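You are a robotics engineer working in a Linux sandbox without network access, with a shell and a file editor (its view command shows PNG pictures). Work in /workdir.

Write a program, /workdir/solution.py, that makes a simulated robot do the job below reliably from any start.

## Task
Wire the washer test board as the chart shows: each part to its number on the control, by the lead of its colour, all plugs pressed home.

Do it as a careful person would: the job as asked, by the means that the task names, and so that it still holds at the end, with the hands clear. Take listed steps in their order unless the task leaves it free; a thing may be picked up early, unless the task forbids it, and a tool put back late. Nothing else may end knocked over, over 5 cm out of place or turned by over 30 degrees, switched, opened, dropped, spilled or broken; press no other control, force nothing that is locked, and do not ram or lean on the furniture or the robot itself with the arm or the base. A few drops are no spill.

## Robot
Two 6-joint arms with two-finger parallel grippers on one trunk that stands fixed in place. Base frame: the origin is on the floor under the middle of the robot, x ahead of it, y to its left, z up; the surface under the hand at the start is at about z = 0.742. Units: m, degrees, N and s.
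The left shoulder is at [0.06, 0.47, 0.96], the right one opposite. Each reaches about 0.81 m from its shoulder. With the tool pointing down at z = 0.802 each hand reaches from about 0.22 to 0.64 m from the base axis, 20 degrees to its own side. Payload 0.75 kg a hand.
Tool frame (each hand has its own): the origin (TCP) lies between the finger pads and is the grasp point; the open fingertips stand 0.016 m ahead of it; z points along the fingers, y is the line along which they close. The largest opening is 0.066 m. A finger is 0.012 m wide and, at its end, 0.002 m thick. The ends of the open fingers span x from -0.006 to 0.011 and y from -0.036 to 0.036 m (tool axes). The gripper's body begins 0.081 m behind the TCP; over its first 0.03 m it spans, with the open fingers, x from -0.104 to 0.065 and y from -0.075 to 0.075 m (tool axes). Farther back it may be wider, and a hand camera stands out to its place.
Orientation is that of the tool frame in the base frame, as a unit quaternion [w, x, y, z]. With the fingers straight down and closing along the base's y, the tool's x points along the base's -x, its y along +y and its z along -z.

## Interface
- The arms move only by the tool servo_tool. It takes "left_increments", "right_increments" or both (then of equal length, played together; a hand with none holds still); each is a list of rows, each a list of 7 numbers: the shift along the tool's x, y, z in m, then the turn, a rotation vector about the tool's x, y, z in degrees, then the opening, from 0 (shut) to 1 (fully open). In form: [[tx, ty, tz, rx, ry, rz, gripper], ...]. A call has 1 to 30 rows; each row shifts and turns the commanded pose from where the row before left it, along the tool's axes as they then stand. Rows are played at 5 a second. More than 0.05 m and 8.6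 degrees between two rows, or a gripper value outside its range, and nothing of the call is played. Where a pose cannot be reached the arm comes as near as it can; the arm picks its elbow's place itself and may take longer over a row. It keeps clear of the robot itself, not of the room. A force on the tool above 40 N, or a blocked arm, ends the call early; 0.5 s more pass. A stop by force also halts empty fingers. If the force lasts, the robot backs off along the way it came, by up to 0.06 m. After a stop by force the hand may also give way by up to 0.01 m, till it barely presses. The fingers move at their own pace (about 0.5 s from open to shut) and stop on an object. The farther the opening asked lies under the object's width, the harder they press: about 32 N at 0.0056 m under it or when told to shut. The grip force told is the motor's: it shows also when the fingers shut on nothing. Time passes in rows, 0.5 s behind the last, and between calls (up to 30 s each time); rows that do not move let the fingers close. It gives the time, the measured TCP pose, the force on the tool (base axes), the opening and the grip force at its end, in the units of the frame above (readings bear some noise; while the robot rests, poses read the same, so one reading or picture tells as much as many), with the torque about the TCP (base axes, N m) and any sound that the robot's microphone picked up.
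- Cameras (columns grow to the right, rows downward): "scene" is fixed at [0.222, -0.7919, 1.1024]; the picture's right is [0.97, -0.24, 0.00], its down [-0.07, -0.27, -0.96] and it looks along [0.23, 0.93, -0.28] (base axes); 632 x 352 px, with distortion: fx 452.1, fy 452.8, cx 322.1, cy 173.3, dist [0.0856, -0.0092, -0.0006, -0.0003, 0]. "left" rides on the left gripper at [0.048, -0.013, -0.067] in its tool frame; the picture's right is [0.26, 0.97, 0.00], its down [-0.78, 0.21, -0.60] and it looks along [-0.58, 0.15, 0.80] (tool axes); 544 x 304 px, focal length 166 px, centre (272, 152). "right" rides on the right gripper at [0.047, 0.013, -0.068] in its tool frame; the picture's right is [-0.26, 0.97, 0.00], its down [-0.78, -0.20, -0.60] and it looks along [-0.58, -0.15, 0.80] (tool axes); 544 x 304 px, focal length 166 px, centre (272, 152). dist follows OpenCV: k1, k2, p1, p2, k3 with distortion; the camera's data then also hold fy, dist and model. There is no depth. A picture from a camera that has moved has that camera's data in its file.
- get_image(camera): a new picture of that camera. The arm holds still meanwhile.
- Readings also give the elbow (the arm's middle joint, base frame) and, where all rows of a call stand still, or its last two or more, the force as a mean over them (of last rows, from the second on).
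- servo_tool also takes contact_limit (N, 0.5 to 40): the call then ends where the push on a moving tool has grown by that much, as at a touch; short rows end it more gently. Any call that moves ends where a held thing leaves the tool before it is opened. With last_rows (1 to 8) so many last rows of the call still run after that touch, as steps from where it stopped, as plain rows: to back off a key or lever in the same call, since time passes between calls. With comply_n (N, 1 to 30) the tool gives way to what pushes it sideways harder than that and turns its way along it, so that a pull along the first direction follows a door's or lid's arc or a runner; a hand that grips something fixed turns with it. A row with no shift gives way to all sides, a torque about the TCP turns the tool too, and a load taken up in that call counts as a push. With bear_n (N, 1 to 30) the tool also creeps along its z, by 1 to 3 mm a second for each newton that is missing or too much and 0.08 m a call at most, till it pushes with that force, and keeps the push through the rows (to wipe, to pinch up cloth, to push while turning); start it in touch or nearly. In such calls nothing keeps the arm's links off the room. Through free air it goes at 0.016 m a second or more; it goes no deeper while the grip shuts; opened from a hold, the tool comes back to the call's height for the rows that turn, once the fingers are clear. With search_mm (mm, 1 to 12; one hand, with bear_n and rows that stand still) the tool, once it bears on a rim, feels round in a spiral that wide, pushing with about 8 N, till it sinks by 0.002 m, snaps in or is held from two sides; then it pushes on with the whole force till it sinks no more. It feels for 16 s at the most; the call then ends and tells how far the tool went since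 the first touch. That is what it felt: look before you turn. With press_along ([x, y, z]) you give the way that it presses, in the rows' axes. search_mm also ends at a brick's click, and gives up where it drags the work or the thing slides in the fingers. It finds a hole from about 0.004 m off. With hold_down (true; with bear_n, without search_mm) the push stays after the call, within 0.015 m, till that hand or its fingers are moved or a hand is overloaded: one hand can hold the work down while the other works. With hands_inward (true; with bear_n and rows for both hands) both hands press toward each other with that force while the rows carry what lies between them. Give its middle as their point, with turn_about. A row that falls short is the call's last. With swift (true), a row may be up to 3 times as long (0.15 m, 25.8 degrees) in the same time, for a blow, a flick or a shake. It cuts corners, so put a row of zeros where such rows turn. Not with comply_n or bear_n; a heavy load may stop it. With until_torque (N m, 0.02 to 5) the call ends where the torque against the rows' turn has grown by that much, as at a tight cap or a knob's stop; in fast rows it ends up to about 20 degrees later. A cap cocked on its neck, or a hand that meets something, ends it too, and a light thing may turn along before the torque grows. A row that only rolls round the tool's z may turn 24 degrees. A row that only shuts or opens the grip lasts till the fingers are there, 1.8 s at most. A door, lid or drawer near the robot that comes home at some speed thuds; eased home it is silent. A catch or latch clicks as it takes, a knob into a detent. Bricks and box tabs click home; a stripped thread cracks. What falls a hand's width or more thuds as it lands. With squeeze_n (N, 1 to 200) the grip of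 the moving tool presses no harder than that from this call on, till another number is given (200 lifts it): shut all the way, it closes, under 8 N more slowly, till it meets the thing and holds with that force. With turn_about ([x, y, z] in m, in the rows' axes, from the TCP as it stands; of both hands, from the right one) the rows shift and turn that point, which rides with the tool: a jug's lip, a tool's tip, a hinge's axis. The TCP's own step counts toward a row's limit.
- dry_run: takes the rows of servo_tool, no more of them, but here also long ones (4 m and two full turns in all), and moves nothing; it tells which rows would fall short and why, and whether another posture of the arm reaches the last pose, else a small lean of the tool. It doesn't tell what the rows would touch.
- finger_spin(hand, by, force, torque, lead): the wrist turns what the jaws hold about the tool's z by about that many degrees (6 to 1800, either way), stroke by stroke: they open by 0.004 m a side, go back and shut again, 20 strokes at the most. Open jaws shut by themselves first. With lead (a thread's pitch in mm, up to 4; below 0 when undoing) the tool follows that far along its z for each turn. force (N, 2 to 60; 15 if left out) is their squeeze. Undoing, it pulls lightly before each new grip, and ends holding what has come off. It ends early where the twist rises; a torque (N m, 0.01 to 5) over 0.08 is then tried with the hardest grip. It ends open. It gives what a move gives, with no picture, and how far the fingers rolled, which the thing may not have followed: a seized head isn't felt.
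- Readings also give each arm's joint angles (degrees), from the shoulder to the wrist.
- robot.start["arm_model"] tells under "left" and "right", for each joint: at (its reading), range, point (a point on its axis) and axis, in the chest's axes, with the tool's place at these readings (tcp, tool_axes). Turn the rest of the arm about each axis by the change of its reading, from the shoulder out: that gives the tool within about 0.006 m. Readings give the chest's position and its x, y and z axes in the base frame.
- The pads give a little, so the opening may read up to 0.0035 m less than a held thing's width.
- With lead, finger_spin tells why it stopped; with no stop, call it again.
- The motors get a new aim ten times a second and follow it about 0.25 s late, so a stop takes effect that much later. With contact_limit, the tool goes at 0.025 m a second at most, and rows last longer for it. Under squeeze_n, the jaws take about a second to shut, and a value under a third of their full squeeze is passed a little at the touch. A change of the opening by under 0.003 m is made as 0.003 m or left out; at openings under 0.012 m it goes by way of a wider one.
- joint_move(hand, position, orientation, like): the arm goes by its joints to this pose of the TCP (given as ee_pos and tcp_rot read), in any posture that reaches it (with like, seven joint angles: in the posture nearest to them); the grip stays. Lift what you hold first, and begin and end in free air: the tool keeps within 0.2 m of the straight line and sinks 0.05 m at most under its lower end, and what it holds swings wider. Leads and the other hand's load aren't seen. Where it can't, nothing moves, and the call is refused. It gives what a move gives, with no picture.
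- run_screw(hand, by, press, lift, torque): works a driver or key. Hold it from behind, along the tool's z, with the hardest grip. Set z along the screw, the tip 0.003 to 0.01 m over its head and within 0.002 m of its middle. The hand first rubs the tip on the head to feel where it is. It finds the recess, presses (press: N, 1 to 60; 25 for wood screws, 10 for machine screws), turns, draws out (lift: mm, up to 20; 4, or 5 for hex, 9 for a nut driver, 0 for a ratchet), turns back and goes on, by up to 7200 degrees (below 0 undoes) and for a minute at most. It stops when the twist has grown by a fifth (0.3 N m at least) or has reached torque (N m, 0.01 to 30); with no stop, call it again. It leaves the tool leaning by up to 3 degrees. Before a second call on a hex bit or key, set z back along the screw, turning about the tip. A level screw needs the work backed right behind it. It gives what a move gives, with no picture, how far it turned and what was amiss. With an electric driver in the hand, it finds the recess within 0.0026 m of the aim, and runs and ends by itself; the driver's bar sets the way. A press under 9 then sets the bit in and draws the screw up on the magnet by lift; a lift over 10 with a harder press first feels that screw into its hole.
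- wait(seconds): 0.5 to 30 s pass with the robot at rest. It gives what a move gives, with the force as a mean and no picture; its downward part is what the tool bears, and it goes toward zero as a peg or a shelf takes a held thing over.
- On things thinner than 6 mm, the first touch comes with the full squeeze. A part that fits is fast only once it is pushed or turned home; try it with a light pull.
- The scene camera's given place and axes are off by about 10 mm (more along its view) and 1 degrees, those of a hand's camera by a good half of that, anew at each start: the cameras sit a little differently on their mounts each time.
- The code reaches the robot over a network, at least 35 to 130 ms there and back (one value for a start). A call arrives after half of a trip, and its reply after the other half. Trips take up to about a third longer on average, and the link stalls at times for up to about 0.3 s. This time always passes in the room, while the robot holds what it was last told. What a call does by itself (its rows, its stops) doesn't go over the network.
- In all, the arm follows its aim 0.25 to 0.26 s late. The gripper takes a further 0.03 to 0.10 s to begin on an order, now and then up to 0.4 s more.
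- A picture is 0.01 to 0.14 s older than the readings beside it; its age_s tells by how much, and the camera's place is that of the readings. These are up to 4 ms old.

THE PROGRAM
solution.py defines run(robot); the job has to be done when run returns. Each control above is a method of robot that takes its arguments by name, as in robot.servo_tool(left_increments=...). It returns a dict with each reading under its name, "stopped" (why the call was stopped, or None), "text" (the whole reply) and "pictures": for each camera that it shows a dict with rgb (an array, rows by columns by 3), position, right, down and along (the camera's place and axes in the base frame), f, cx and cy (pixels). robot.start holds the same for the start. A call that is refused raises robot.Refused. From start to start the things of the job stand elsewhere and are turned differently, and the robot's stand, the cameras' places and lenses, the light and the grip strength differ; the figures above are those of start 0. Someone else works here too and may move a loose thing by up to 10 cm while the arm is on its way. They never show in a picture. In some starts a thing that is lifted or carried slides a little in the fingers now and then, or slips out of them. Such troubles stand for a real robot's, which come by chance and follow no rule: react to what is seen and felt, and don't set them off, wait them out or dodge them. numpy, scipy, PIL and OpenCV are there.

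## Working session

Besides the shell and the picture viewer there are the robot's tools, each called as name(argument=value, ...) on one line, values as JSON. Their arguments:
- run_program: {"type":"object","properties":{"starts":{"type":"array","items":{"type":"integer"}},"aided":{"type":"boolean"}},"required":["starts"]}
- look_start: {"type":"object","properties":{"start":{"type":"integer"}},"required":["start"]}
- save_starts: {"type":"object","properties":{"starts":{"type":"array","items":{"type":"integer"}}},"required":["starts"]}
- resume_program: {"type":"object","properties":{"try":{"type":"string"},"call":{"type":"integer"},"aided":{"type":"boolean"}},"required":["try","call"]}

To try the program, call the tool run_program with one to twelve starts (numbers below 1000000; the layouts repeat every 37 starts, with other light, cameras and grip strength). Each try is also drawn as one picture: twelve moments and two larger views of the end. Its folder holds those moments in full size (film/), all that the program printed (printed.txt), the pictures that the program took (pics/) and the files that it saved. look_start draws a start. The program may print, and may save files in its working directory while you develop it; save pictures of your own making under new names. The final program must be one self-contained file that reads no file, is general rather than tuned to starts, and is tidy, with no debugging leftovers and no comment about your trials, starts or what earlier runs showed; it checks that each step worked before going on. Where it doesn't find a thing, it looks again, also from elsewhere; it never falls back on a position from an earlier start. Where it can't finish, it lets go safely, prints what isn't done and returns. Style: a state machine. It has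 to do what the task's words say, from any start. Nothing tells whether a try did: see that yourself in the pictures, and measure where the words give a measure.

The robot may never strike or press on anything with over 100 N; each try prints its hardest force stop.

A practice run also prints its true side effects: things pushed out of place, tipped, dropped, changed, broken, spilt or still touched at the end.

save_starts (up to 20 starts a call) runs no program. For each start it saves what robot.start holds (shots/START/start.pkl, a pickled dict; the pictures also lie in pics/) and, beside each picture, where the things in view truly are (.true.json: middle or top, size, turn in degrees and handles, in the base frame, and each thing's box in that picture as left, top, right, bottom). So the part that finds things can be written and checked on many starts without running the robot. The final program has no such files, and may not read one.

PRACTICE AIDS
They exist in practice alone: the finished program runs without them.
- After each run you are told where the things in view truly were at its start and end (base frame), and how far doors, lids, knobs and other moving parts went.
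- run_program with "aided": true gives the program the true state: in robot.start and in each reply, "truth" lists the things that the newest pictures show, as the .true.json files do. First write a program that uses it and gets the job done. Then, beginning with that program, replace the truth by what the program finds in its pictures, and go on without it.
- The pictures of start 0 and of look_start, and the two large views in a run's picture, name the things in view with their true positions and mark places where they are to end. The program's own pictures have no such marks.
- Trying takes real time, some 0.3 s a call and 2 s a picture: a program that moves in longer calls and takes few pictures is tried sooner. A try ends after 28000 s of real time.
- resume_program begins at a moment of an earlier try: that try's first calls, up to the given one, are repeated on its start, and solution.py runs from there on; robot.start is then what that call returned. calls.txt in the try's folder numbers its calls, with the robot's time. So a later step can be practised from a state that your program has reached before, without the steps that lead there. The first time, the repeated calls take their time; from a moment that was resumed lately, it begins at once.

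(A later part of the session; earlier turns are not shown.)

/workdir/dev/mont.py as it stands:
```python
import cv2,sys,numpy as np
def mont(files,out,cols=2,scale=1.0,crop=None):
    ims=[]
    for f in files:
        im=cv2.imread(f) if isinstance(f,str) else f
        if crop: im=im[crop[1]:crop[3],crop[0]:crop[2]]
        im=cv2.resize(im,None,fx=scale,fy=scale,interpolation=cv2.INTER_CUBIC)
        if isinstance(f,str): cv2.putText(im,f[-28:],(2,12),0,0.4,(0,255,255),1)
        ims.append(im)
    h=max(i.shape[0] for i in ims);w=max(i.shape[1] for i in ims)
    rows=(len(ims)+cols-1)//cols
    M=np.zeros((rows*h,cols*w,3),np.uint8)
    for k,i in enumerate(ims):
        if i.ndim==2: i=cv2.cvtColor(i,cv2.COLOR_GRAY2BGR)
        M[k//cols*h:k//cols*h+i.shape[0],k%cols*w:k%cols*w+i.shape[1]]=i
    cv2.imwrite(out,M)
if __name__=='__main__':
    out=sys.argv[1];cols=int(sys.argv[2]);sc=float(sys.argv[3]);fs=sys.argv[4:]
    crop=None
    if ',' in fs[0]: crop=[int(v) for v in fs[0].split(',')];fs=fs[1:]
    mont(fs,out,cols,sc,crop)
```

```bash
cd /workdir; cat src/30_camera.py src/40_board.py src/50_arms.py; cat dev/build.py dev/debug.py dev/load.py
```

```text
# ---------------------------------------------------------------- hand cameras

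# Convex pieces of one finger: tool x, distance from the gripping face, tool z (mm).
FINGER_PIECES = [
    [(8.5, 0, 16.8), (-0.5, -0.5, 15.5), (8.5, 2, 16), (-25, 6, -50), (-24, 7, -56), (20, 4.5, -38),
     (20, 25.5, -38), (-25, 25.5, -50), (19.5, 7, -57)],
    [(x, y, z) for x, z in ((19.5, -37), (24.2, -41.9), (26.4, -44.6), (27.5, -47.1), (27.6, -50.3),
                            (26.3, -53.2), (24.2, -55.6), (19.5, -57.5)) for y in (5.5, 26)],
    [(x, y, z) for x in (19.5, -19) for y in (7, 26) for z in (-56, -74)],
]


def finger_outline(gap, length):
    """The outer edges of both fingers, over the given share of their length."""
    outline = Outline()
    for side in (1, -1):
        for start, end, dark in (((8.5, 1.7, 16), (17.9, 21.1, -30), -X),
                                 ((-0.5, -0.3, 15.2), (-22, 5.7, -42), side * Y)):
            start, end = ((np.array(point) + Y * gap / MM / 2) * [1, side, 1] for point in (start, end))
            outline.line(start, start + (end - start) * length, 1.5, dark)
    return outline


def picture_pose(picture):
    pose = shift(picture["position"])
    axes = np.array([picture["right"], picture["down"], picture["along"]]).T
    pose[:3, :3] = Rotation.from_matrix(axes).as_matrix()
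    return pose


class View:
    """One picture of a hand camera, with the state of its arm."""

    def __init__(self, picture, hand, joints, gap):
        self.hand, self.joints, self.gap = hand, joints, gap
        self.focal = picture["f"]
        self.centre = np.array([picture["cx"], picture["cy"]]) - 0.5
        self.rgb = cv2.GaussianBlur(np.asarray(picture["rgb"], np.float32), (0, 0), 0.6)
        self.clear = np.pad(np.ones(np.array(self.rgb.shape[:2]) - 6, np.float32), 3)
        self.pose = picture_pose(picture)
        logs = np.log(self.rgb + 8)
        self.light = logs.mean(-1)
        self.chroma = logs[..., ::2] - logs[..., 1:2]
        self.chroma -= self.grey_point()

    def grey_point(self):
        """The colour cast: the commonest nearly neutral chroma."""
        chroma = self.chroma[::4, ::4][self.light[::4, ::4] > 4]
        grey = np.zeros(2, np.float32)
        for width in (0.15, 0.12, 0.1, 0.08, 0.08):
            weights = np.exp(-0.5 * (norm(chroma - grey) / width) ** 2)
            grey = weights @ chroma / (weights.sum() + 1)
        return grey

    def project(self, points):
        """Pixels of points in the camera's frame; those behind it land far outside."""
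        depth = points[..., 2:]
        return np.where(depth > 0, points[..., :2], 1) / np.maximum(depth, 1e-4) * self.focal + self.centre

    def pixels(self, points):
        return self.project(carry(inverse(self.pose), points))

    def rays(self, pixels):
        flat = (pixels - self.centre) / self.focal
        return unit(np.c_[flat, np.ones(len(flat))]) @ self.pose[:3, :3].T

    def mask_fingers(self, mount):
        covered = np.zeros(self.clear.shape, np.uint8)
        for piece in FINGER_PIECES:
            for side in (1, -1):
                points = carry(inverse(mount), (np.array(piece) * MM + Y * self.gap / 2) * [1, side, 1])
                points[:, 2] = np.maximum(points[:, 2], MM)
                cv2.fillConvexPoly(covered, cv2.convexHull(self.project(points).round().astype(np.int32)), 1)
        self.clear *= 1 - cv2.dilate(covered, np.ones((5, 5), np.uint8))


def fit_mount(views, mount):
    """The camera's true pose in the tool frame, from the open fingers' edges; and the fit's share."""
    spread = np.diag([5 * MM] * 3 + [0.5 * DEG] * 3)

    def in_camera(_, values):
        return inverse(mount @ twist(values))

    tips = fit_edges(views, finger_outline(views[0].gap, 0.5), in_camera, spread, (30, 8), tries=100)
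    fit = fit_edges(views, finger_outline(views[0].gap, 1), in_camera, spread, (6, 3), tips.values)
    return mount @ twist(fit.values), fit.share


# ---------------------------------------------------------------- the board

# Board frame (mm): origin in the mouth of the middle part's socket, x toward the control, z up.
PART_YS = (144, 72, 0, -72, -144)
CONTROL_X = 134.7
CONTROL_YS = (104, 52, 0, -52, -104)
BOARD_XS, BOARD_YS, BOARD_Z, TABLE_Z = (-67.5, 169.1), (-187.7, 187.7), -33.5, -45.5


def board_outline():
    outline = Outline()
    outline.box(BOARD_XS, BOARD_YS, (TABLE_Z, BOARD_Z), 5, 0.5)
    outline.box((103.1, 156.4), (-134.2, 134.2), (BOARD_Z, 0), 3, 0.7)
    for y in CONTROL_YS:
        outline.patch((CONTROL_X - 3.6, CONTROL_X + 3.6), (y - 6.7, y + 6.7), 0, 2, 1, 1.5)
    for y in PART_YS:
        outline.patch((-3.6, 3.6), (y - 6.7, y + 6.7), 0, 2, 1, 1.5)
        outline.box((-12.7, 12.7), (y - 14.7, y + 14.7), (BOARD_Z, 0), 3)
        outline.patch((-65.5, -52.7), (y - 33.5, y + 33.5), BOARD_Z, 5, -1, 0.5)
        outline.solid((-44, -13), (y - 22, y + 22), (BOARD_Z, -5))
    return outline


def board_swatches():
    """Groups of points with the colour they should show (wood, red, blue), and their weights."""
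    ys, xs = np.linspace(-175, 175, 15), np.linspace(-40, 155, 8)
    groups = [(lattice((30, 60, 90), ys, [BOARD_Z]), 0, 2), (lattice(xs, (-178, 178), [BOARD_Z]), 0, 2),
              (lattice(xs, (-199, 199), [TABLE_Z]), 0, -1), (lattice([-79], ys, [TABLE_Z]), 0, -1),
              (lattice((112, 148), ys[2:-2], [0]), 0, -1), (lattice((-6, 6), PART_YS, [0]), 0, -1),
              (lattice((-32, -24), (9, 17), [0]), 1, 1), (lattice((-32, -24), (-9, -17), [0]), 2, 1)]
    points = np.vstack([group for group, _, _ in groups]) * MM
    weights = np.vstack([np.tile(np.eye(3)[colour] * weight / len(group), (len(group), 1))
                         for group, colour, weight in groups])
    return points, weights


BOARD = board_outline()


def find_board(view):
    """Search a whole picture for the board: its pose in the camera and the share of edges met."""
    red, blue = view.chroma[..., 0], view.chroma[..., 1]
    wood = ramp(0.6 * red - 0.8 * blue, 0.2, 0.4) * ramp(red, 0.75, 0.55) * ramp(red, 0.02, 0.1)
    colours = cv2.GaussianBlur(np.dstack([wood, ramp(red, 0.5, 0.8), ramp(blue - red, 0.4, 0.8)]), (0, 0), 2)
    points, weights = board_swatches()
    to_camera = inverse(view.pose)

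    def score(values):
        return (sample(colours, view.project(carry(to_camera @ twist(values), points))) * weights).sum((1, 2))

    grid = lattice(np.arange(0.22, 0.62, 0.012), np.arange(-0.26, 0.26, 0.012), [0.785], [0], [0],
                   np.arange(-20, 21, 10) * DEG)
    spread = np.array([8 * MM] * 3 + [3 * DEG] * 3)
    found, _ = climb(score, grid[np.argsort(-score(grid))[:6]], spread, rounds=10, brood=100)
    fits = []
    for rough in to_camera @ twist(found[:3]):
        fit = fit_edges([view], BOARD, lambda _, values: rough @ twist(values), np.diag(spread), (10, 5, 3))
        fits.append((rough @ twist(fit.values), fit.share))
    return max(fits, key=lambda fit: fit[1])


# ---------------------------------------------------------------- moving the arms

FULL_GAP = 0.066
DEAD_BAND = np.array([0.28, 0.65, 0.42, 0.15, 0.12, 0.25])


def jacobian(hand, joints):
    """How the tool shifts and turns (base axes) for a degree of each joint."""
    poses = forward(hand, joints + np.vstack([np.zeros(6), np.eye(6) * 0.01]))
    return np.c_[place(poses[1:]) - place(poses[0]), untwist(poses[1:] @ inverse(poses[0]))[:, 3:]].T / 0.01


class Arms:
    """Plays joint paths through servo_tool and keeps track of what each arm has been told."""

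    def __init__(self, robot):
        self.robot, self.reply = robot, robot.start
        self.aim = {hand: self.joints(hand) for hand in HANDS}
        self.opening = {hand: min(1.0, self.gap(hand) / FULL_GAP) for hand in HANDS}

    def joints(self, hand):
        joints = np.delete(np.array(self.reply[hand + "_joint angles"], float), 2)
        miss = self.reply[hand + "_ee_pos"] - place(forward(hand, joints))
        return joints + np.linalg.pinv(jacobian(hand, joints)[:3], 0.05) @ miss

    def gap(self, hand):
        return self.reply[hand + "_finger_gap"]

    def force(self, hand):
        return np.array(self.reply[hand + "_contact_force"])

    def heard(self, sound):
        return any(line.startswith("heard") and sound in line for line in self.reply["text"].splitlines())

    def play(self, paths, **options):
        """One row for each entry of the hands' equally long paths; False if the call was stopped."""
        for first in range(0, len(next(iter(paths.values()))), 30):
            for hand, path in paths.items():
                part = np.array([self.aim[hand], *path[first:first + 30]])
                poses = forward(hand, part)
                steps = untwist(inverse(poses[:-1]) @ poses[1:]) / [1, 1, 1, DEG, DEG, DEG]
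                options[hand + "_increments"] = [row + [self.opening[hand]] for row in steps.round(8).tolist()]
                self.aim[hand] = part[-1]
            self.reply = self.robot.servo_tool(**options)
            if self.reply["stopped"] or "out of reach" in self.reply["text"]:
                self.aim.update({hand: self.joints(hand) for hand in paths})
                return False
        return True

    def follow(self, routes, pace=1.0, **options):
        """Take the hands together through their joint waypoints, easing in and out."""
        routes = {hand: np.array([self.aim[hand], *route]) for hand, route in routes.items()}
        count = 1
        while True:
            time = np.linspace(0, 1, count + 1)
            time -= np.sin(2 * np.pi * time) / 9
            paths = {hand: np.array([np.interp(time, np.linspace(0, 1, len(route)), angle) for angle in route.T]).T
                     for hand, route in routes.items()}
            poses = np.array([forward(hand, path) for hand, path in paths.items()])
            shifts, turns = apart(poses[:, :-1], poses[:, 1:])
            swings = np.abs(np.diff(list(paths.values()), axis=1))
            excess = max(shifts.max() / 0.045, turns.max() / 8.2, swings.max() / 10) / pace
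            if excess <= 1:
                return self.play({hand: path[1:] for hand, path in paths.items()}, **options)
            count = max(count + 1, int(count * excess))

    def grip(self, hand, gap):
        self.opening[hand] = gap / FULL_GAP
        self.play({hand: [self.aim[hand]] * 2})
"""build solution.py from src/*.py; options: --debug (log every call), --main file (replace run)"""
import sys,glob
a=sys.argv[1:]
src=''.join(open(f).read() for f in sorted(glob.glob('/workdir/src/*.py')))
if '--main' in a: src+='\n\n'+open(a[a.index('--main')+1]).read()
if '--debug' in a: src+='\n\n'+open('/workdir/dev/debug.py').read()
open('/workdir/solution.py','w').write(src)
compile(src,'solution.py','exec')
print(len(src.splitlines()),'lines')
import pickle as _pk, time as _tm, zlib as _zl
_run=run
NOTES=[]
class _Spy:
    def __init__(s,r): s.r=r;s.start=r.start;s.Refused=r.Refused;s.log=[('start',{},r.start)]
    def __getattr__(s,n):
        f=getattr(s.r,n)
        def g(**k):
            try: o=f(**k)
            except s.Refused as e:
                s.log.append((n,dict(k),{'refused':str(e)}));raise
            s.log.append((n,dict(k),o));return o
        return g
def run(robot):
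    np.set_printoptions(suppress=True,linewidth=220,precision=3)
    spy=_Spy(robot);t=_tm.time();c=_tm.process_time()
    globals()['SPY']=spy
    try: _run(spy)
    finally:
        L=[]
        for n,k,o in spy.log:
            o=dict(o)
            if o.get('pictures'): o['pictures']={c_:dict(p,rgb=cv2.imencode('.png',np.asarray(p['rgb']))[1]) for c_,p in o['pictures'].items()}
            L.append((n,k,o))
        _pk.dump((L,NOTES),open('log.pkl','wb'))
        print('real %.0f s, cpu %.0f s, pics %d'%(_tm.time()-t,_tm.process_time()-c,sum(n=='get_image' for n,_,_ in L)))
"""dev helper: exec all src files into this namespace, plus drawing helpers"""
import glob,pickle,sys,time,json,os
sys.path.insert(0,'/workdir/dev')
for _f in sorted(glob.glob('/workdir/src/*.py')):
    exec(compile(open(_f).read(),_f,'exec'))
from mont import mont
np.set_printoptions(suppress=True,linewidth=220,precision=3)
def read_pose(d,h):
    q=d[h+'_tcp_rot'];T=shift(d[h+'_ee_pos']);T[:3,:3]=Rotation.from_quat([q[1],q[2],q[3],q[0]]).as_matrix();return T
def canvas(v,s=2,gamma=.7):
    im=((np.clip(v.rgb,0,255)/255)**gamma*255).astype(np.uint8)[...,::-1]
    return cv2.resize(im,None,fx=s,fy=s,interpolation=cv2.INTER_CUBIC)
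def dots(im,px,s=2,col=(0,255,0),r=1):
    for p in px:
        if abs(p).max()<3000: cv2.circle(im,(int(round(((p[0]+.5)*s-.5)*4)),int(round(((p[1]+.5)*s-.5)*4))),int(r*4),col,-1,cv2.LINE_AA,2)
    return im
def draw(im,v,outline,T,s=2,col=(0,255,0),r=.7):
    P=outline.rows[:,:3];px=v.project(carry(T,P))
    ok=(sample(v.clear,px)>.99)&~outline.hidden(P,place(inverse(T)))
    return dots(im,px[ok],s,col,r)
def label(im,t,y=14): cv2.putText(im,t,(3,y),0,.5,(0,0,0),3);cv2.putText(im,t,(3,y),0,.5,(0,255,255),1);return im
def load_log(run):
    L,N=pickle.load(open(f'{run}/log.pkl','rb'))
    for n,k,o in L:
        for p in (o.get('pictures') or {}).values(): p['rgb']=cv2.imdecode(p['rgb'],1)
    return L,N
def log_pics(L):
    """(call index, hand, picture, last reading, truth)"""
    last=None
    for i,(n,k,o) in enumerate(L):
        if 'left_ee_pos' in o: last=o
        for c,p in (o.get('pictures') or {}).items():
            if c!='scene': yield i,c,p,last,o.get('truth')
def log_view(c,p,last):
    a=Arms.__new__(Arms);a.reply=last
    return View(p,c,a.joints(c),a.gap(c))
```

View /workdir/start0/pics/000_scene.png

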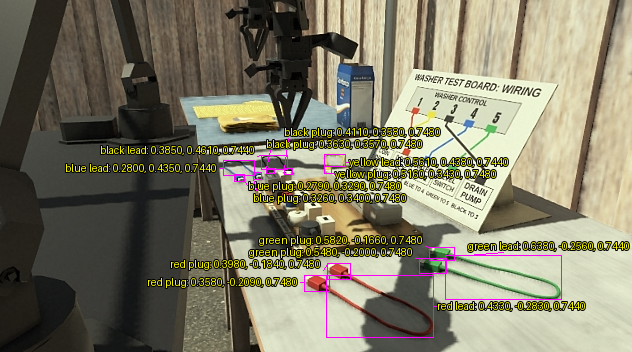

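View /workdir/start0/pics/000_left.png

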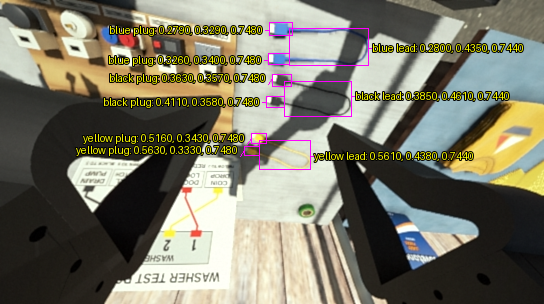

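```bash
cd /workdir; cat dev/m_collect.py; cat dev/calib2.py; cat dev/lay.py; ls shots/0 shots/0/pics; python3 -c "
import json;d=json.load(open('shots/0/pics/000_scene.true.json'));print(json.dumps(d)[:3500])"
```

```text
def run(robot):
    arms=Arms(robot);rng=np.random.default_rng(1)
    mount={}
    for h in HANDS:
        v=View(robot.start['pictures'][h],h,arms.joints(h),arms.gap(h))
        mount[h]=fit_mount([v],inverse(forward(h,v.joints))@v.pose)[0]
    def look(h):
        v=View(robot.get_image(camera=h)['pictures'][h],h,arms.joints(h),arms.gap(h));v.mask_fingers(mount[h]);v.pose=forward(h,v.joints)@mount[h];return v
    home={h:solve(h,tool_pose([.30,.33*SIDE[h],1.0]),arms.aim[h]) for h in HANDS}
    arms.follow({h:[home[h]] for h in HANDS})
    board=None
    for h in HANDS:
        look(h);arms.opening[h]=.27
        arms.follow({h:[solve(h,tool_pose([.35,.05*SIDE[h],1.02]),arms.aim[h])]})
        v=look(h)
        if board is None:
            T,sh=find_board(v);w=untwist(v.pose@T);board=shift([w[0],w[1],.787])@turn(Z,w[5]/DEG)
        n=0
        while n<14:
            if n<7: P=tool_pose([rng.uniform(-.03,.1),rng.uniform(-.1,.2)*SIDE[h],rng.uniform(.12,.2)],[-20,-60,-100,-110,-70,-30,25][n]*SIDE[h],rng.uniform(-10,25))
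            else: P=tool_pose([rng.choice([0,.13]),rng.uniform(-.15,.15),rng.uniform(.06,.09)],0,rng.uniform(5,45))
            q=solve(h,board@P,arms.aim[h])
            if q is None or q[2]<25 or q[4]<10: continue
            n+=1
            up=[solve(h,shift([0,0,.05])@forward(h,a),a) for a in (arms.aim[h],q)]
            arms.follow({h:[u for u in up if u is not None]+[q]})
            e=[arms.joints(h)-q]
            if n in (9,12):
                J=jacobian(h,q);sg=np.sign(J[2]+1e-9);back=sg*DEAD_BAND*2.6
                for i in range(6):
                    a=arms.aim[h]-e[-1]*(i in (1,3,4))
                    arms.play({h:[a+back*f for f in ((1,1,1,.5,.2,0) if n==9 else (1,1,1,.5,.2,.1,0,0,0))]})
                    e.append(arms.joints(h)-q)
                NOTES.append((h,n,q,e))
            look(h)
        arms.follow({h:[solve(h,shift([-.05,0,.1])@forward(h,q),q),home[h]]})
exec(open('dev/load.py').read())
from scipy.optimize import least_squares
D=pickle.load(open('dev/calib1.pkl','rb'))
def grav(h,q):
    F=links(h,q);ax=[F[0][...,:3,2]*-SIDE[h],F[1][...,:3,1],F[2][...,:3,1],F[3][...,:3,2]*-SIDE[h],F[4][...,:3,1],F[5][...,:3,2]*-SIDE[h]]
    com=place(F[6]@shift([-.01,0,-.11]))
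    out=[]
    for i in range(6):
        t=0
        for k,p,m in ((2,place(F[2]),.9),(3,place(F[3]),.6),(6,com,.8)):
            if i<k: t=t+m*(np.cross(p-place(F[i]),-Z*9.81)*ax[i]).sum(-1)
        out.append(t)
    return np.stack(out,-1)
def fit(s,opt,verbose=False):
    mount,nom,obs=D[s];L,_=load_log(f'runs/017_start{s}')
    O={}
    for h in HANDS:
        o=[x for x in obs if x[1]==h];q=np.array([x[2] for x in o]);T=np.array([x[3] for x in o])
        W=np.array([np.linalg.cholesky(np.linalg.inv(np.linalg.inv(x[4])*4+np.diag([.3*MM]*3+[.08*DEG]*3)**2)).T for x in o])
        fr=[]
        for x in o:
            r=[l[2] for l in L[:x[0]+1] if 'left_ee_pos' in l[2]][-1]
            fr.append(jacobian(h,x[2]).T@np.r_[r[h+'_contact_force'],r[h+'_ft_torque']]/DEG)
        O[h]=(q,T,W,grav(h,q),np.array(fr))
    def raw(x,h):
        q,T,W,g,fr=O[h];p=x[4:].reshape(2,-1,6)[HANDS.index(h)]
        B=shift(x[:3])@turn(Z,x[3])
        qq=q+p[0]+p[2]*g*('g' in opt)+p[3]*(q-[45,30,70,0,60,0])/100*('s' in opt)+p[5]*fr*('f' in opt)
        cam=shift(SHOULDER[h])@twist(p[4]*([MM]*3+[DEG]*3)*('b' in opt))@shift(-SHOULDER[h])@forward(h,qq)@mount[h]@twist(p[1]*([MM]*3+[DEG]*3))
        return untwist(T@inverse(B)@cam),cam,B
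    sig=np.tile(np.r_[[2]*6,[2]*3,[.7]*3,[.5]*6,[1]*6,[3]*3,[1]*3,[.5]*6],2)
    def res(x): return np.concatenate([np.einsum('nij,nj->ni',O[h][2],raw(x,h)[0]).ravel() for h in HANDS]+[x[4:]/sig])
    w=untwist(forward('left',O['left'][0][1])@mount['left']@O['left'][1][1])
    f=least_squares(res,np.r_[w[:3],w[5]/DEG,np.zeros(len(sig))],loss='soft_l1',f_scale=2)
    r=np.vstack([raw(f.x,h)[0] for h in HANDS])/([MM]*3+[DEG]*3)
    print(s,opt,'cost %.0f'%f.cost,np.median(abs(r),0)*1.48,f.x[:4])
    if verbose:
        for a in f.x[4:].reshape(2,-1,6): print(*[a[i].round(2) for i,k in enumerate('omgsbf') if k in 'om'+opt])
    return f,r
if __name__=='__main__':
  for s in D:
    for opt in ('','g','gs','gb','gf'): fit(s,opt,opt=='g')
import json,pickle,numpy as np
for s in range(40):
    T={}
    for c in ['scene','left','right']:
        for t in json.load(open(f'shots/{s}/pics/000_{c}.true.json'))['things']:
            T[(t['name'],tuple(t['centre']))]=t
    d=pickle.load(open(f'shots/{s}/start.pkl','rb'))
    out=f'{s:2d} '
    for col in ['yellow','black','blue','red','green']:
        P=[t for k,t in T.items() if k[0]==col+' plug']
        if P:
            c=np.mean([p['centre'] for p in P],0)
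            out+=f"{col[:3]}{len(P)} {c[0]:.2f},{c[1]:5.2f} {P[0]['yaw']:5.0f}|"
    out+=f" z{c[2]:.3f} "+str(set(k[0] for k in T if 'plug' not in k[0] and 'lead' not in k[0]) or '')+' L'+str(np.round(d['left_ee_pos'],2))+' R'+str(np.round(d['right_ee_pos'],2))
    print(out)
shots/0:
pics
start.pkl

shots/0/pics:
000_left.json
000_left.png
000_left.true.json
000_right.json
000_right.png
000_right.true.json
000_scene.json
000_scene.png
000_scene.true.json
{"time_s": 0.0, "things": [{"name": "yellow lead", "centre": [0.561, 0.438, 0.744], "corners": [[0.52, 0.362, 0.748], [0.567, 0.352, 0.748], [0.593, 0.496, 0.744], [0.555, 0.505, 0.744]], "top_z": 0.748, "box": [324, 154, 345, 166]}, {"name": "yellow plug", "centre": [0.516, 0.343, 0.748], "size": [0.018, 0.012, 0.041], "yaw": 168.0, "tilt": 90, "foot_top_z": [0.742, 0.754], "box": [324, 166, 331, 173]}, {"name": "yellow plug", "centre": [0.563, 0.333, 0.748], "size": [0.018, 0.012, 0.041], "yaw": 168.0, "tilt": 90, "foot_top_z": [0.742, 0.754]}, {"name": "red lead", "centre": [0.433, -0.283, 0.744], "corners": [[0.368, -0.226, 0.748], [0.455, -0.348, 0.744], [0.481, -0.33, 0.744], [0.409, -0.2, 0.748]], "top_z": 0.748, "box": [326, 275, 433, 337]}, {"name": "red plug", "centre": [0.358, -0.209, 0.748], "size": [0.018, 0.012, 0.041], "yaw": 32.0, "tilt": 90, "foot_top_z": [0.742, 0.754], "box": [304, 275, 329, 291]}, {"name": "red plug", "centre": [0.398, -0.184, 0.748], "size": [0.018, 0.012, 0.041], "yaw": 32.0, "tilt": 90, "foot_top_z": [0.742, 0.754], "box": [327, 263, 350, 279]}, {"name": "blue lead", "centre": [0.28, 0.435, 0.744], "corners": [[0.249, 0.495, 0.744], [0.275, 0.348, 0.748], [0.322, 0.359, 0.748], [0.282, 0.506, 0.744]], "top_z": 0.748, "box": [223, 160, 254, 175]}, {"name": "blue plug", "centre": [0.279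, 0.329, 0.748], "size": [0.018, 0.012, 0.041], "yaw": -167.0, "tilt": 90, "foot_top_z": [0.742, 0.754], "box": [234, 174, 244, 181]}, {"name": "blue plug", "centre": [0.326, 0.34, 0.748], "size": [0.018, 0.012, 0.041], "yaw": -167.0, "tilt": 90, "foot_top_z": [0.742, 0.754], "box": [253, 172, 261, 179]}, {"name": "green lead", "centre": [0.638, -0.256, 0.744], "corners": [[0.562, -0.214, 0.748], [0.673, -0.314, 0.744], [0.697, -0.286, 0.744], [0.596, -0.18, 0.748]], "top_z": 0.748, "box": [445, 255, 561, 299]}, {"name": "green plug", "centre": [0.548, -0.2, 0.748], "size": [0.018, 0.012, 0.041], "yaw": 45.0, "tilt": 90, "foot_top_z": [0.742, 0.754], "box": [419, 258, 446, 273]}, {"name": "green plug", "centre": [0.582, -0.166, 0.748], "size": [0.018, 0.012, 0.041], "yaw": 45.0, "tilt": 90, "foot_top_z": [0.742, 0.754], "box": [429, 247, 454, 260]}, {"name": "black lead", "centre": [0.385, 0.461, 0.744], "corners": [[0.363, 0.376, 0.748], [0.41, 0.377, 0.748], [0.398, 0.532, 0.744], [0.365, 0.528, 0.744]], "top_z": 0.748, "box": [261, 155, 287, 169]}, {"name": "black plug", "centre": [0.363, 0.357, 0.748], "size": [0.018, 0.012, 0.041], "yaw": -179.0, "tilt": 90, "foot_top_z": [0.742, 0.754], "box": [266, 168, 274, 173]}, {"name": "black plug", "centre": [0.411, 0.358, 0.748], "size": [0.018, 0.012, 0.041], "yaw": -179.0, "tilt": 90, "foot_top_z": [0.742, 0.754], "box": [284, 168, 292, 174]}]}
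```

```bash
cd /workdir; for r in 010 012 013 014 015; do echo $r; ls runs/${r}_start0/pics | grep png | tr '\n' ' '; echo; done; python3 dev/lay.py; python3 dev/mont.py view/a.png 3 1 $(ls runs/013_start0/pics/*.png | head -12)
```

```text
010
000_left.png 000_right.png 000_scene.png 012_right.png 013_scene.png 015_right.png 020_right.png 027_right.png 029_right.png 031_right.png 037_right.png 040_right.png 042_right.png 051_right.png 053_right.png 056_right.png 065_right.png 067_right.png 069_right.png 079_right.png 081_right.png 083_right.png 093_right.png 095_right.png 097_right.png 107_right.png 109_right.png 111_right.png 
012
000_left.png 000_right.png 000_scene.png 002_right.png 004_right.png 011_right.png 013_right.png 016_scene.png 019_scene.png 020_right.png 022_left.png 024_left.png 025_scene.png 
013
026_scene.png 032_left.png 035_left.png 036_right.png 040_right.png 044_right.png 049_left.png 050_scene.png 
014
052_scene.png 053_left.png 058_left.png 061_left.png 063_left.png 065_left.png 067_left.png 069_left.png 070_left.png 074_left.png 077_left.png 079_left.png 081_left.png 083_left.png 085_left.png 088_left.png 089_left.png 094_left.png 097_left.png 099_left.png 101_left.png 102_left.png 108_left.png 111_left.png 113_left.png 115_left.png 
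015
053_scene.png 055_left.png 059_left.png 062_left.png 065_left.png 071_left.png 074_left.png 078_left.png 080_left.png 083_left.png 087_left.png 093_left.png 096_left.png 100_left.png 105_left.png 108_left.png 111_left.png 113_left.png 116_left.png 120_left.png 125_left.png 128_left.png 132_left.png 136_left.png 139_left.png 143_left.png 146_left.png 149_left.png 153_left.png 157_left.png 160_left.png 164_left.png 167_left.png 170_left.png 173_left.png 178_left.png 181_left.png 184_left.png 189_left.png 192_left.png 
 0 yel2 0.54, 0.34   168|bla2 0.39, 0.36  -179|blu2 0.30, 0.33  -167|red2 0.38,-0.20    32|gre2 0.56,-0.18    45| z0.748  L[0.33 0.32 1.05] R[ 0.34 -0.07  0.97]
 1 yel2 0.60, 0.33   166|bla2 0.49, 0.34  -176|blu2 0.38, 0.33   169|red2 0.45,-0.22   -11|gre2 0.57,-0.24    -7| z0.739  L[0.43 0.32 1.01] R[ 0.35 -0.04  1.01]
 2 yel2 0.47, 0.18   177|bla2 0.38, 0.18  -171|blu2 0.26, 0.19   177|red2 0.27,-0.31     0|gre2 0.43,-0.36    -7| z0.736 {'wiring chart'} L[0.34 0.1  1.04] R[ 0.33 -0.12  1.03]
 3 yel2 0.60, 0.30  -168|bla2 0.44, 0.33  -158|blu2 0.33, 0.32   179|red2 0.39,-0.23    -5|gre2 0.51,-0.24   -19| z0.737 {'wiring chart'} L[0.33 0.3  1.  ] R[ 0.35 -0.05  0.95]
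 4 yel2 0.55, 0.10  -164|bla2 0.33, 0.18   161|blu2 0.21, 0.19   151|red1 0.23,-0.32   -11|gre2 0.43,-0.36    18| z0.750 {'wiring chart'} L[0.27 0.1  1.07] R[ 0.42 -0.25  1.01]
 5 yel2 0.55, 0.31  -174|bla2 0.45, 0.30   178|blu2 0.30, 0.26  -170|red2 0.34,-0.24    -8|gre2 0.46,-0.21    -5| z0.748  L[0.32 0.28 1.09] R[ 0.28 -0.08  1.05]
 6 yel2 0.65, 0.23   174|bla2 0.50, 0.21  -177|blu2 0.49, 0.29   165|red2 0.36,-0.28   -24|gre2 0.59,-0.28   -28| z0.738  L[0.33 0.13 1.02] R[ 0.32 -0.14  1.06]
 7 yel2 0.52, 0.29  -179|bla2 0.40, 0.29  -168|blu1 0.28, 0.26  -179|red2 0.26,-0.25    22|gre2 0.45,-0.22    -1| z0.737 {'wiring chart'} L[0.37 0.2  1.03] R[ 0.34 -0.11  1.  ]
 8 yel2 0.56, 0.28   173|bla2 0.46, 0.26   175|blu2 0.36, 0.31  -179|red2 0.36,-0.23    25|gre2 0.48,-0.23     2| z0.756 {'wiring chart'} L[0.38 0.24 1.  ] R[ 0.33 -0.12  1.03]
 9 yel2 0.54, 0.23  -172|bla2 0.44, 0.26   168|blu2 0.31, 0.23  -164|red2 0.41,-0.30    30|gre2 0.51,-0.30     3| z0.739 {'wiring chart'} L[0.37 0.19 1.  ] R[ 0.33 -0.12  0.99]
10 yel2 0.57, 0.13   152|bla2 0.42, 0.16   171|blu2 0.32, 0.13   163|red2 0.31,-0.35   -18|gre2 0.45,-0.39    24| z0.753  L[0.28 0.05 1.05] R[ 0.34 -0.24  1.09]
11 yel2 0.44, 0.29  -172|bla2 0.33, 0.25  -178|blu2 0.23, 0.26   173|red2 0.31,-0.24    -4|gre2 0.46,-0.22    14| z0.736 {'wiring chart'} L[0.41 0.23 0.99] R[ 0.28 -0.06  1.08]
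12 yel2 0.62, 0.25  -163|bla2 0.47, 0.25  -146|blu2 0.32, 0.21   152|red2 0.42,-0.27   -31|gre2 0.61,-0.25     5| z0.756  L[0.26 0.12 1.08] R[ 0.27 -0.11  1.08]
13 yel2 0.48, 0.21  -177|bla2 0.38, 0.24   171|blu2 0.28, 0.27   176|red2 0.27,-0.27   -11|gre2 0.45,-0.31   -25| z0.745 {'wiring chart'} L[0.44 0.28 1.01] R[ 0.28 -0.07  1.06]
14 yel2 0.52, 0.28  -156|bla2 0.38, 0.31  -179|blu1 0.24, 0.26   177|red2 0.31,-0.21    -3|gre2 0.41,-0.27    10| z0.748 {'wiring chart'} L[0.41 0.24 0.99] R[ 0.28 -0.05  1.06]
15 yel2 0.55, 0.27   163|bla2 0.34, 0.31  -159|blu2 0.21, 0.26   175|red2 0.27,-0.25    23|gre2 0.50,-0.23    43| z0.740 {'wiring chart'} L[0.42 0.34 1.  ] R[ 0.35 -0.03  0.96]
16 yel2 0.54, 0.23  -161|bla2 0.42, 0.25   176|blu2 0.33, 0.27   165|red2 0.41,-0.30    14|gre2 0.58,-0.24    15| z0.756 {'wiring chart'} L[0.38 0.24 1.02] R[ 0.39 -0.16  0.97]
17 yel2 0.63, 0.15  -169|bla2 0.51, 0.15   174|blu2 0.37, 0.20   172|red2 0.36,-0.31    20|gre2 0.49,-0.35   -27| z0.744 {'wiring chart'} L[0.38 0.18 1.01] R[ 0.37 -0.2   1.04]
18 yel2 0.64, 0.24   156|bla2 0.42, 0.28  -142|blu2 0.32, 0.24   176|red2 0.46,-0.29   -25|gre2 0.51,-0.24     4| z0.736  L[0.39 0.26 0.99] R[ 0.33 -0.13  1.03]
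19 yel2 0.53, 0.34   170|bla2 0.44, 0.34  -149|blu2 0.30, 0.35   163|red2 0.32,-0.18    -7|gre2 0.52,-0.20    30| z0.749 {'wiring chart'} L[0.38 0.37 1.  ] R[ 0.35 -0.04  0.99]
20 yel2 0.58, 0.27  -167|bla2 0.47, 0.27  -166|blu2 0.37, 0.30  -150|red2 0.35,-0.23   -16|gre2 0.59,-0.25    37| z0.749  L[0.33 0.26 1.09] R[ 0.28 -0.06  1.06]
21 yel2 0.68, 0.20  -169|bla2 0.53, 0.20   167|blu2 0.39, 0.21  -160|red2 0.39,-0.31    12|gre2 0.60,-0.29    20| z0.754  L[0.36 0.21 1.  ] R[ 0.33 -0.14  1.01]
22 yel2 0.55, 0.39  -147|bla2 0.44, 0.38   168|blu2 0.33, 0.34  -137|red2 0.45,-0.20   -21|gre2 0.65,-0.14    -7| z0.753  L[0.38 0.35 1.01] R[ 0.29 -0.01  1.05]
23 yel2 0.48, 0.32   179|bla2 0.36, 0.32  -171|blu2 0.24, 0.33  -167|red2 0.38,-0.21    42|gre2 0.50,-0.22   -32| z0.751 {'wiring chart'} L[0.34 0.24 1.06] R[ 0.29 -0.02  1.04]
24 yel2 0.53, 0.26   175|bla2 0.35, 0.27   163|blu2 0.23, 0.27   153|red2 0.31,-0.26   -24|gre2 0.53,-0.23   -20| z0.750 {'wiring chart'} L[0.38 0.26 1.05] R[ 0.28 -0.07  1.06]
25 yel2 0.59, 0.26  -167|bla2 0.48, 0.25  -167|blu2 0.28, 0.25   159|red2 0.33,-0.28    39|gre2 0.58,-0.24    28| z0.753  L[0.33 0.25 1.07] R[ 0.34 -0.09  1.01]
26 yel2 0.51, 0.16   179|bla2 0.41, 0.17   177|blu2 0.29, 0.17  -157|red2 0.36,-0.33    13|gre2 0.46,-0.36    10| z0.741 {'wiring chart'} L[0.33 0.13 1.03] R[ 0.31 -0.17  1.09]
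27 yel2 0.63, 0.13   164|bla2 0.51, 0.16   160|blu2 0.39, 0.16  -179|red2 0.31,-0.29   -16|gre2 0.45,-0.32   -18| z0.756  L[0.34 0.11 1.04] R[ 0.33 -0.13  1.03]
28 yel2 0.50, 0.30  -156|bla2 0.41, 0.27  -175|blu2 0.32, 0.26  -179|red2 0.33,-0.25   -11|gre2 0.43,-0.28    22| z0.744 {'wiring chart'} L[0.43 0.33 1.03] R[ 0.28 -0.06  1.06]
29 yel2 0.47, 0.30   155|bla2 0.39, 0.24  -178|blu2 0.26, 0.20   153|red2 0.31,-0.25     1|gre2 0.50,-0.25    -3| z0.738 {'wiring chart'} L[0.36 0.2  1.  ] R[ 0.27 -0.1   1.06]
30 yel2 0.54, 0.22   172|bla2 0.41, 0.23  -171|blu2 0.31, 0.22  -154|red2 0.36,-0.28   -22|gre2 0.50,-0.29     5| z0.743  L[0.36 0.21 1.02] R[ 0.28 -0.08  1.06]
31 yel2 0.49, 0.16  -167|bla2 0.37, 0.13   175|blu2 0.26, 0.16  -159|red2 0.30,-0.38   -24|gre2 0.48,-0.37    15| z0.746  L[0.33 0.11 1.03] R[ 0.35 -0.23  1.07]
32 yel2 0.59, 0.17   171|bla2 0.38, 0.18  -151|blu2 0.29, 0.23  -151|red2 0.38,-0.35     4|gre2 0.49,-0.32     4| z0.746  L[0.33 0.12 1.04] R[ 0.32 -0.16  1.06]
33 yel2 0.57, 0.36   178|bla2 0.46, 0.35   174|blu2 0.31, 0.27  -162|red2 0.41,-0.20   -21|gre2 0.58,-0.22     7| z0.744 {'wiring chart'} L[0.43 0.33 1.03] R[ 0.35 -0.04  0.96]
34 yel2 0.57, 0.35  -163|bla2 0.40, 0.39  -178|blu2 0.27, 0.34  -175|red2 0.36,-0.18   -20|gre2 0.52,-0.16    -2| z0.748  L[0.34 0.32 0.99] R[0.29 0.02 1.  ]
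35 yel2 0.60, 0.29   168|bla2 0.46, 0.26   180|blu2 0.36, 0.29   159|red2 0.44,-0.23     1|gre2 0.57,-0.25    -7| z0.741  L[0.36 0.21 1.03] R[ 0.34 -0.1   1.04]
36 yel2 0.51, 0.41  -178|bla2 0.39, 0.35  -160|blu2 0.32, 0.40  -177|red2 0.39,-0.18   -27|gre2 0.59,-0.15    11| z0.738 {'wiring chart'} L[0.34 0.41 1.  ] R[0.35 0.01 0.95]
37 yel2 0.54, 0.34   168|bla2 0.39, 0.36  -179|blu2 0.30, 0.33  -167|red2 0.38,-0.20    32|gre2 0.56,-0.18    45| z0.746 {'wiring chart'} L[0.43 0.38 1.01] R[ 0.35 -0.01  0.99]
38 yel2 0.60, 0.33   166|bla2 0.49, 0.34  -176|blu2 0.38, 0.32   169|red2 0.45,-0.22   -11|gre2 0.57,-0.24    -7| z0.747  L[0.35 0.22 1.03] R[ 0.35 -0.06  0.96]
39 yel2 0.47, 0.18   177|bla2 0.38, 0.18  -171|blu2 0.26, 0.19   177|red2 0.27,-0.31     0|gre2 0.43,-0.36    -7| z0.743 {'wiring chart'} L[0.33 0.12 1.04] R[ 0.31 -0.17  1.07]
```

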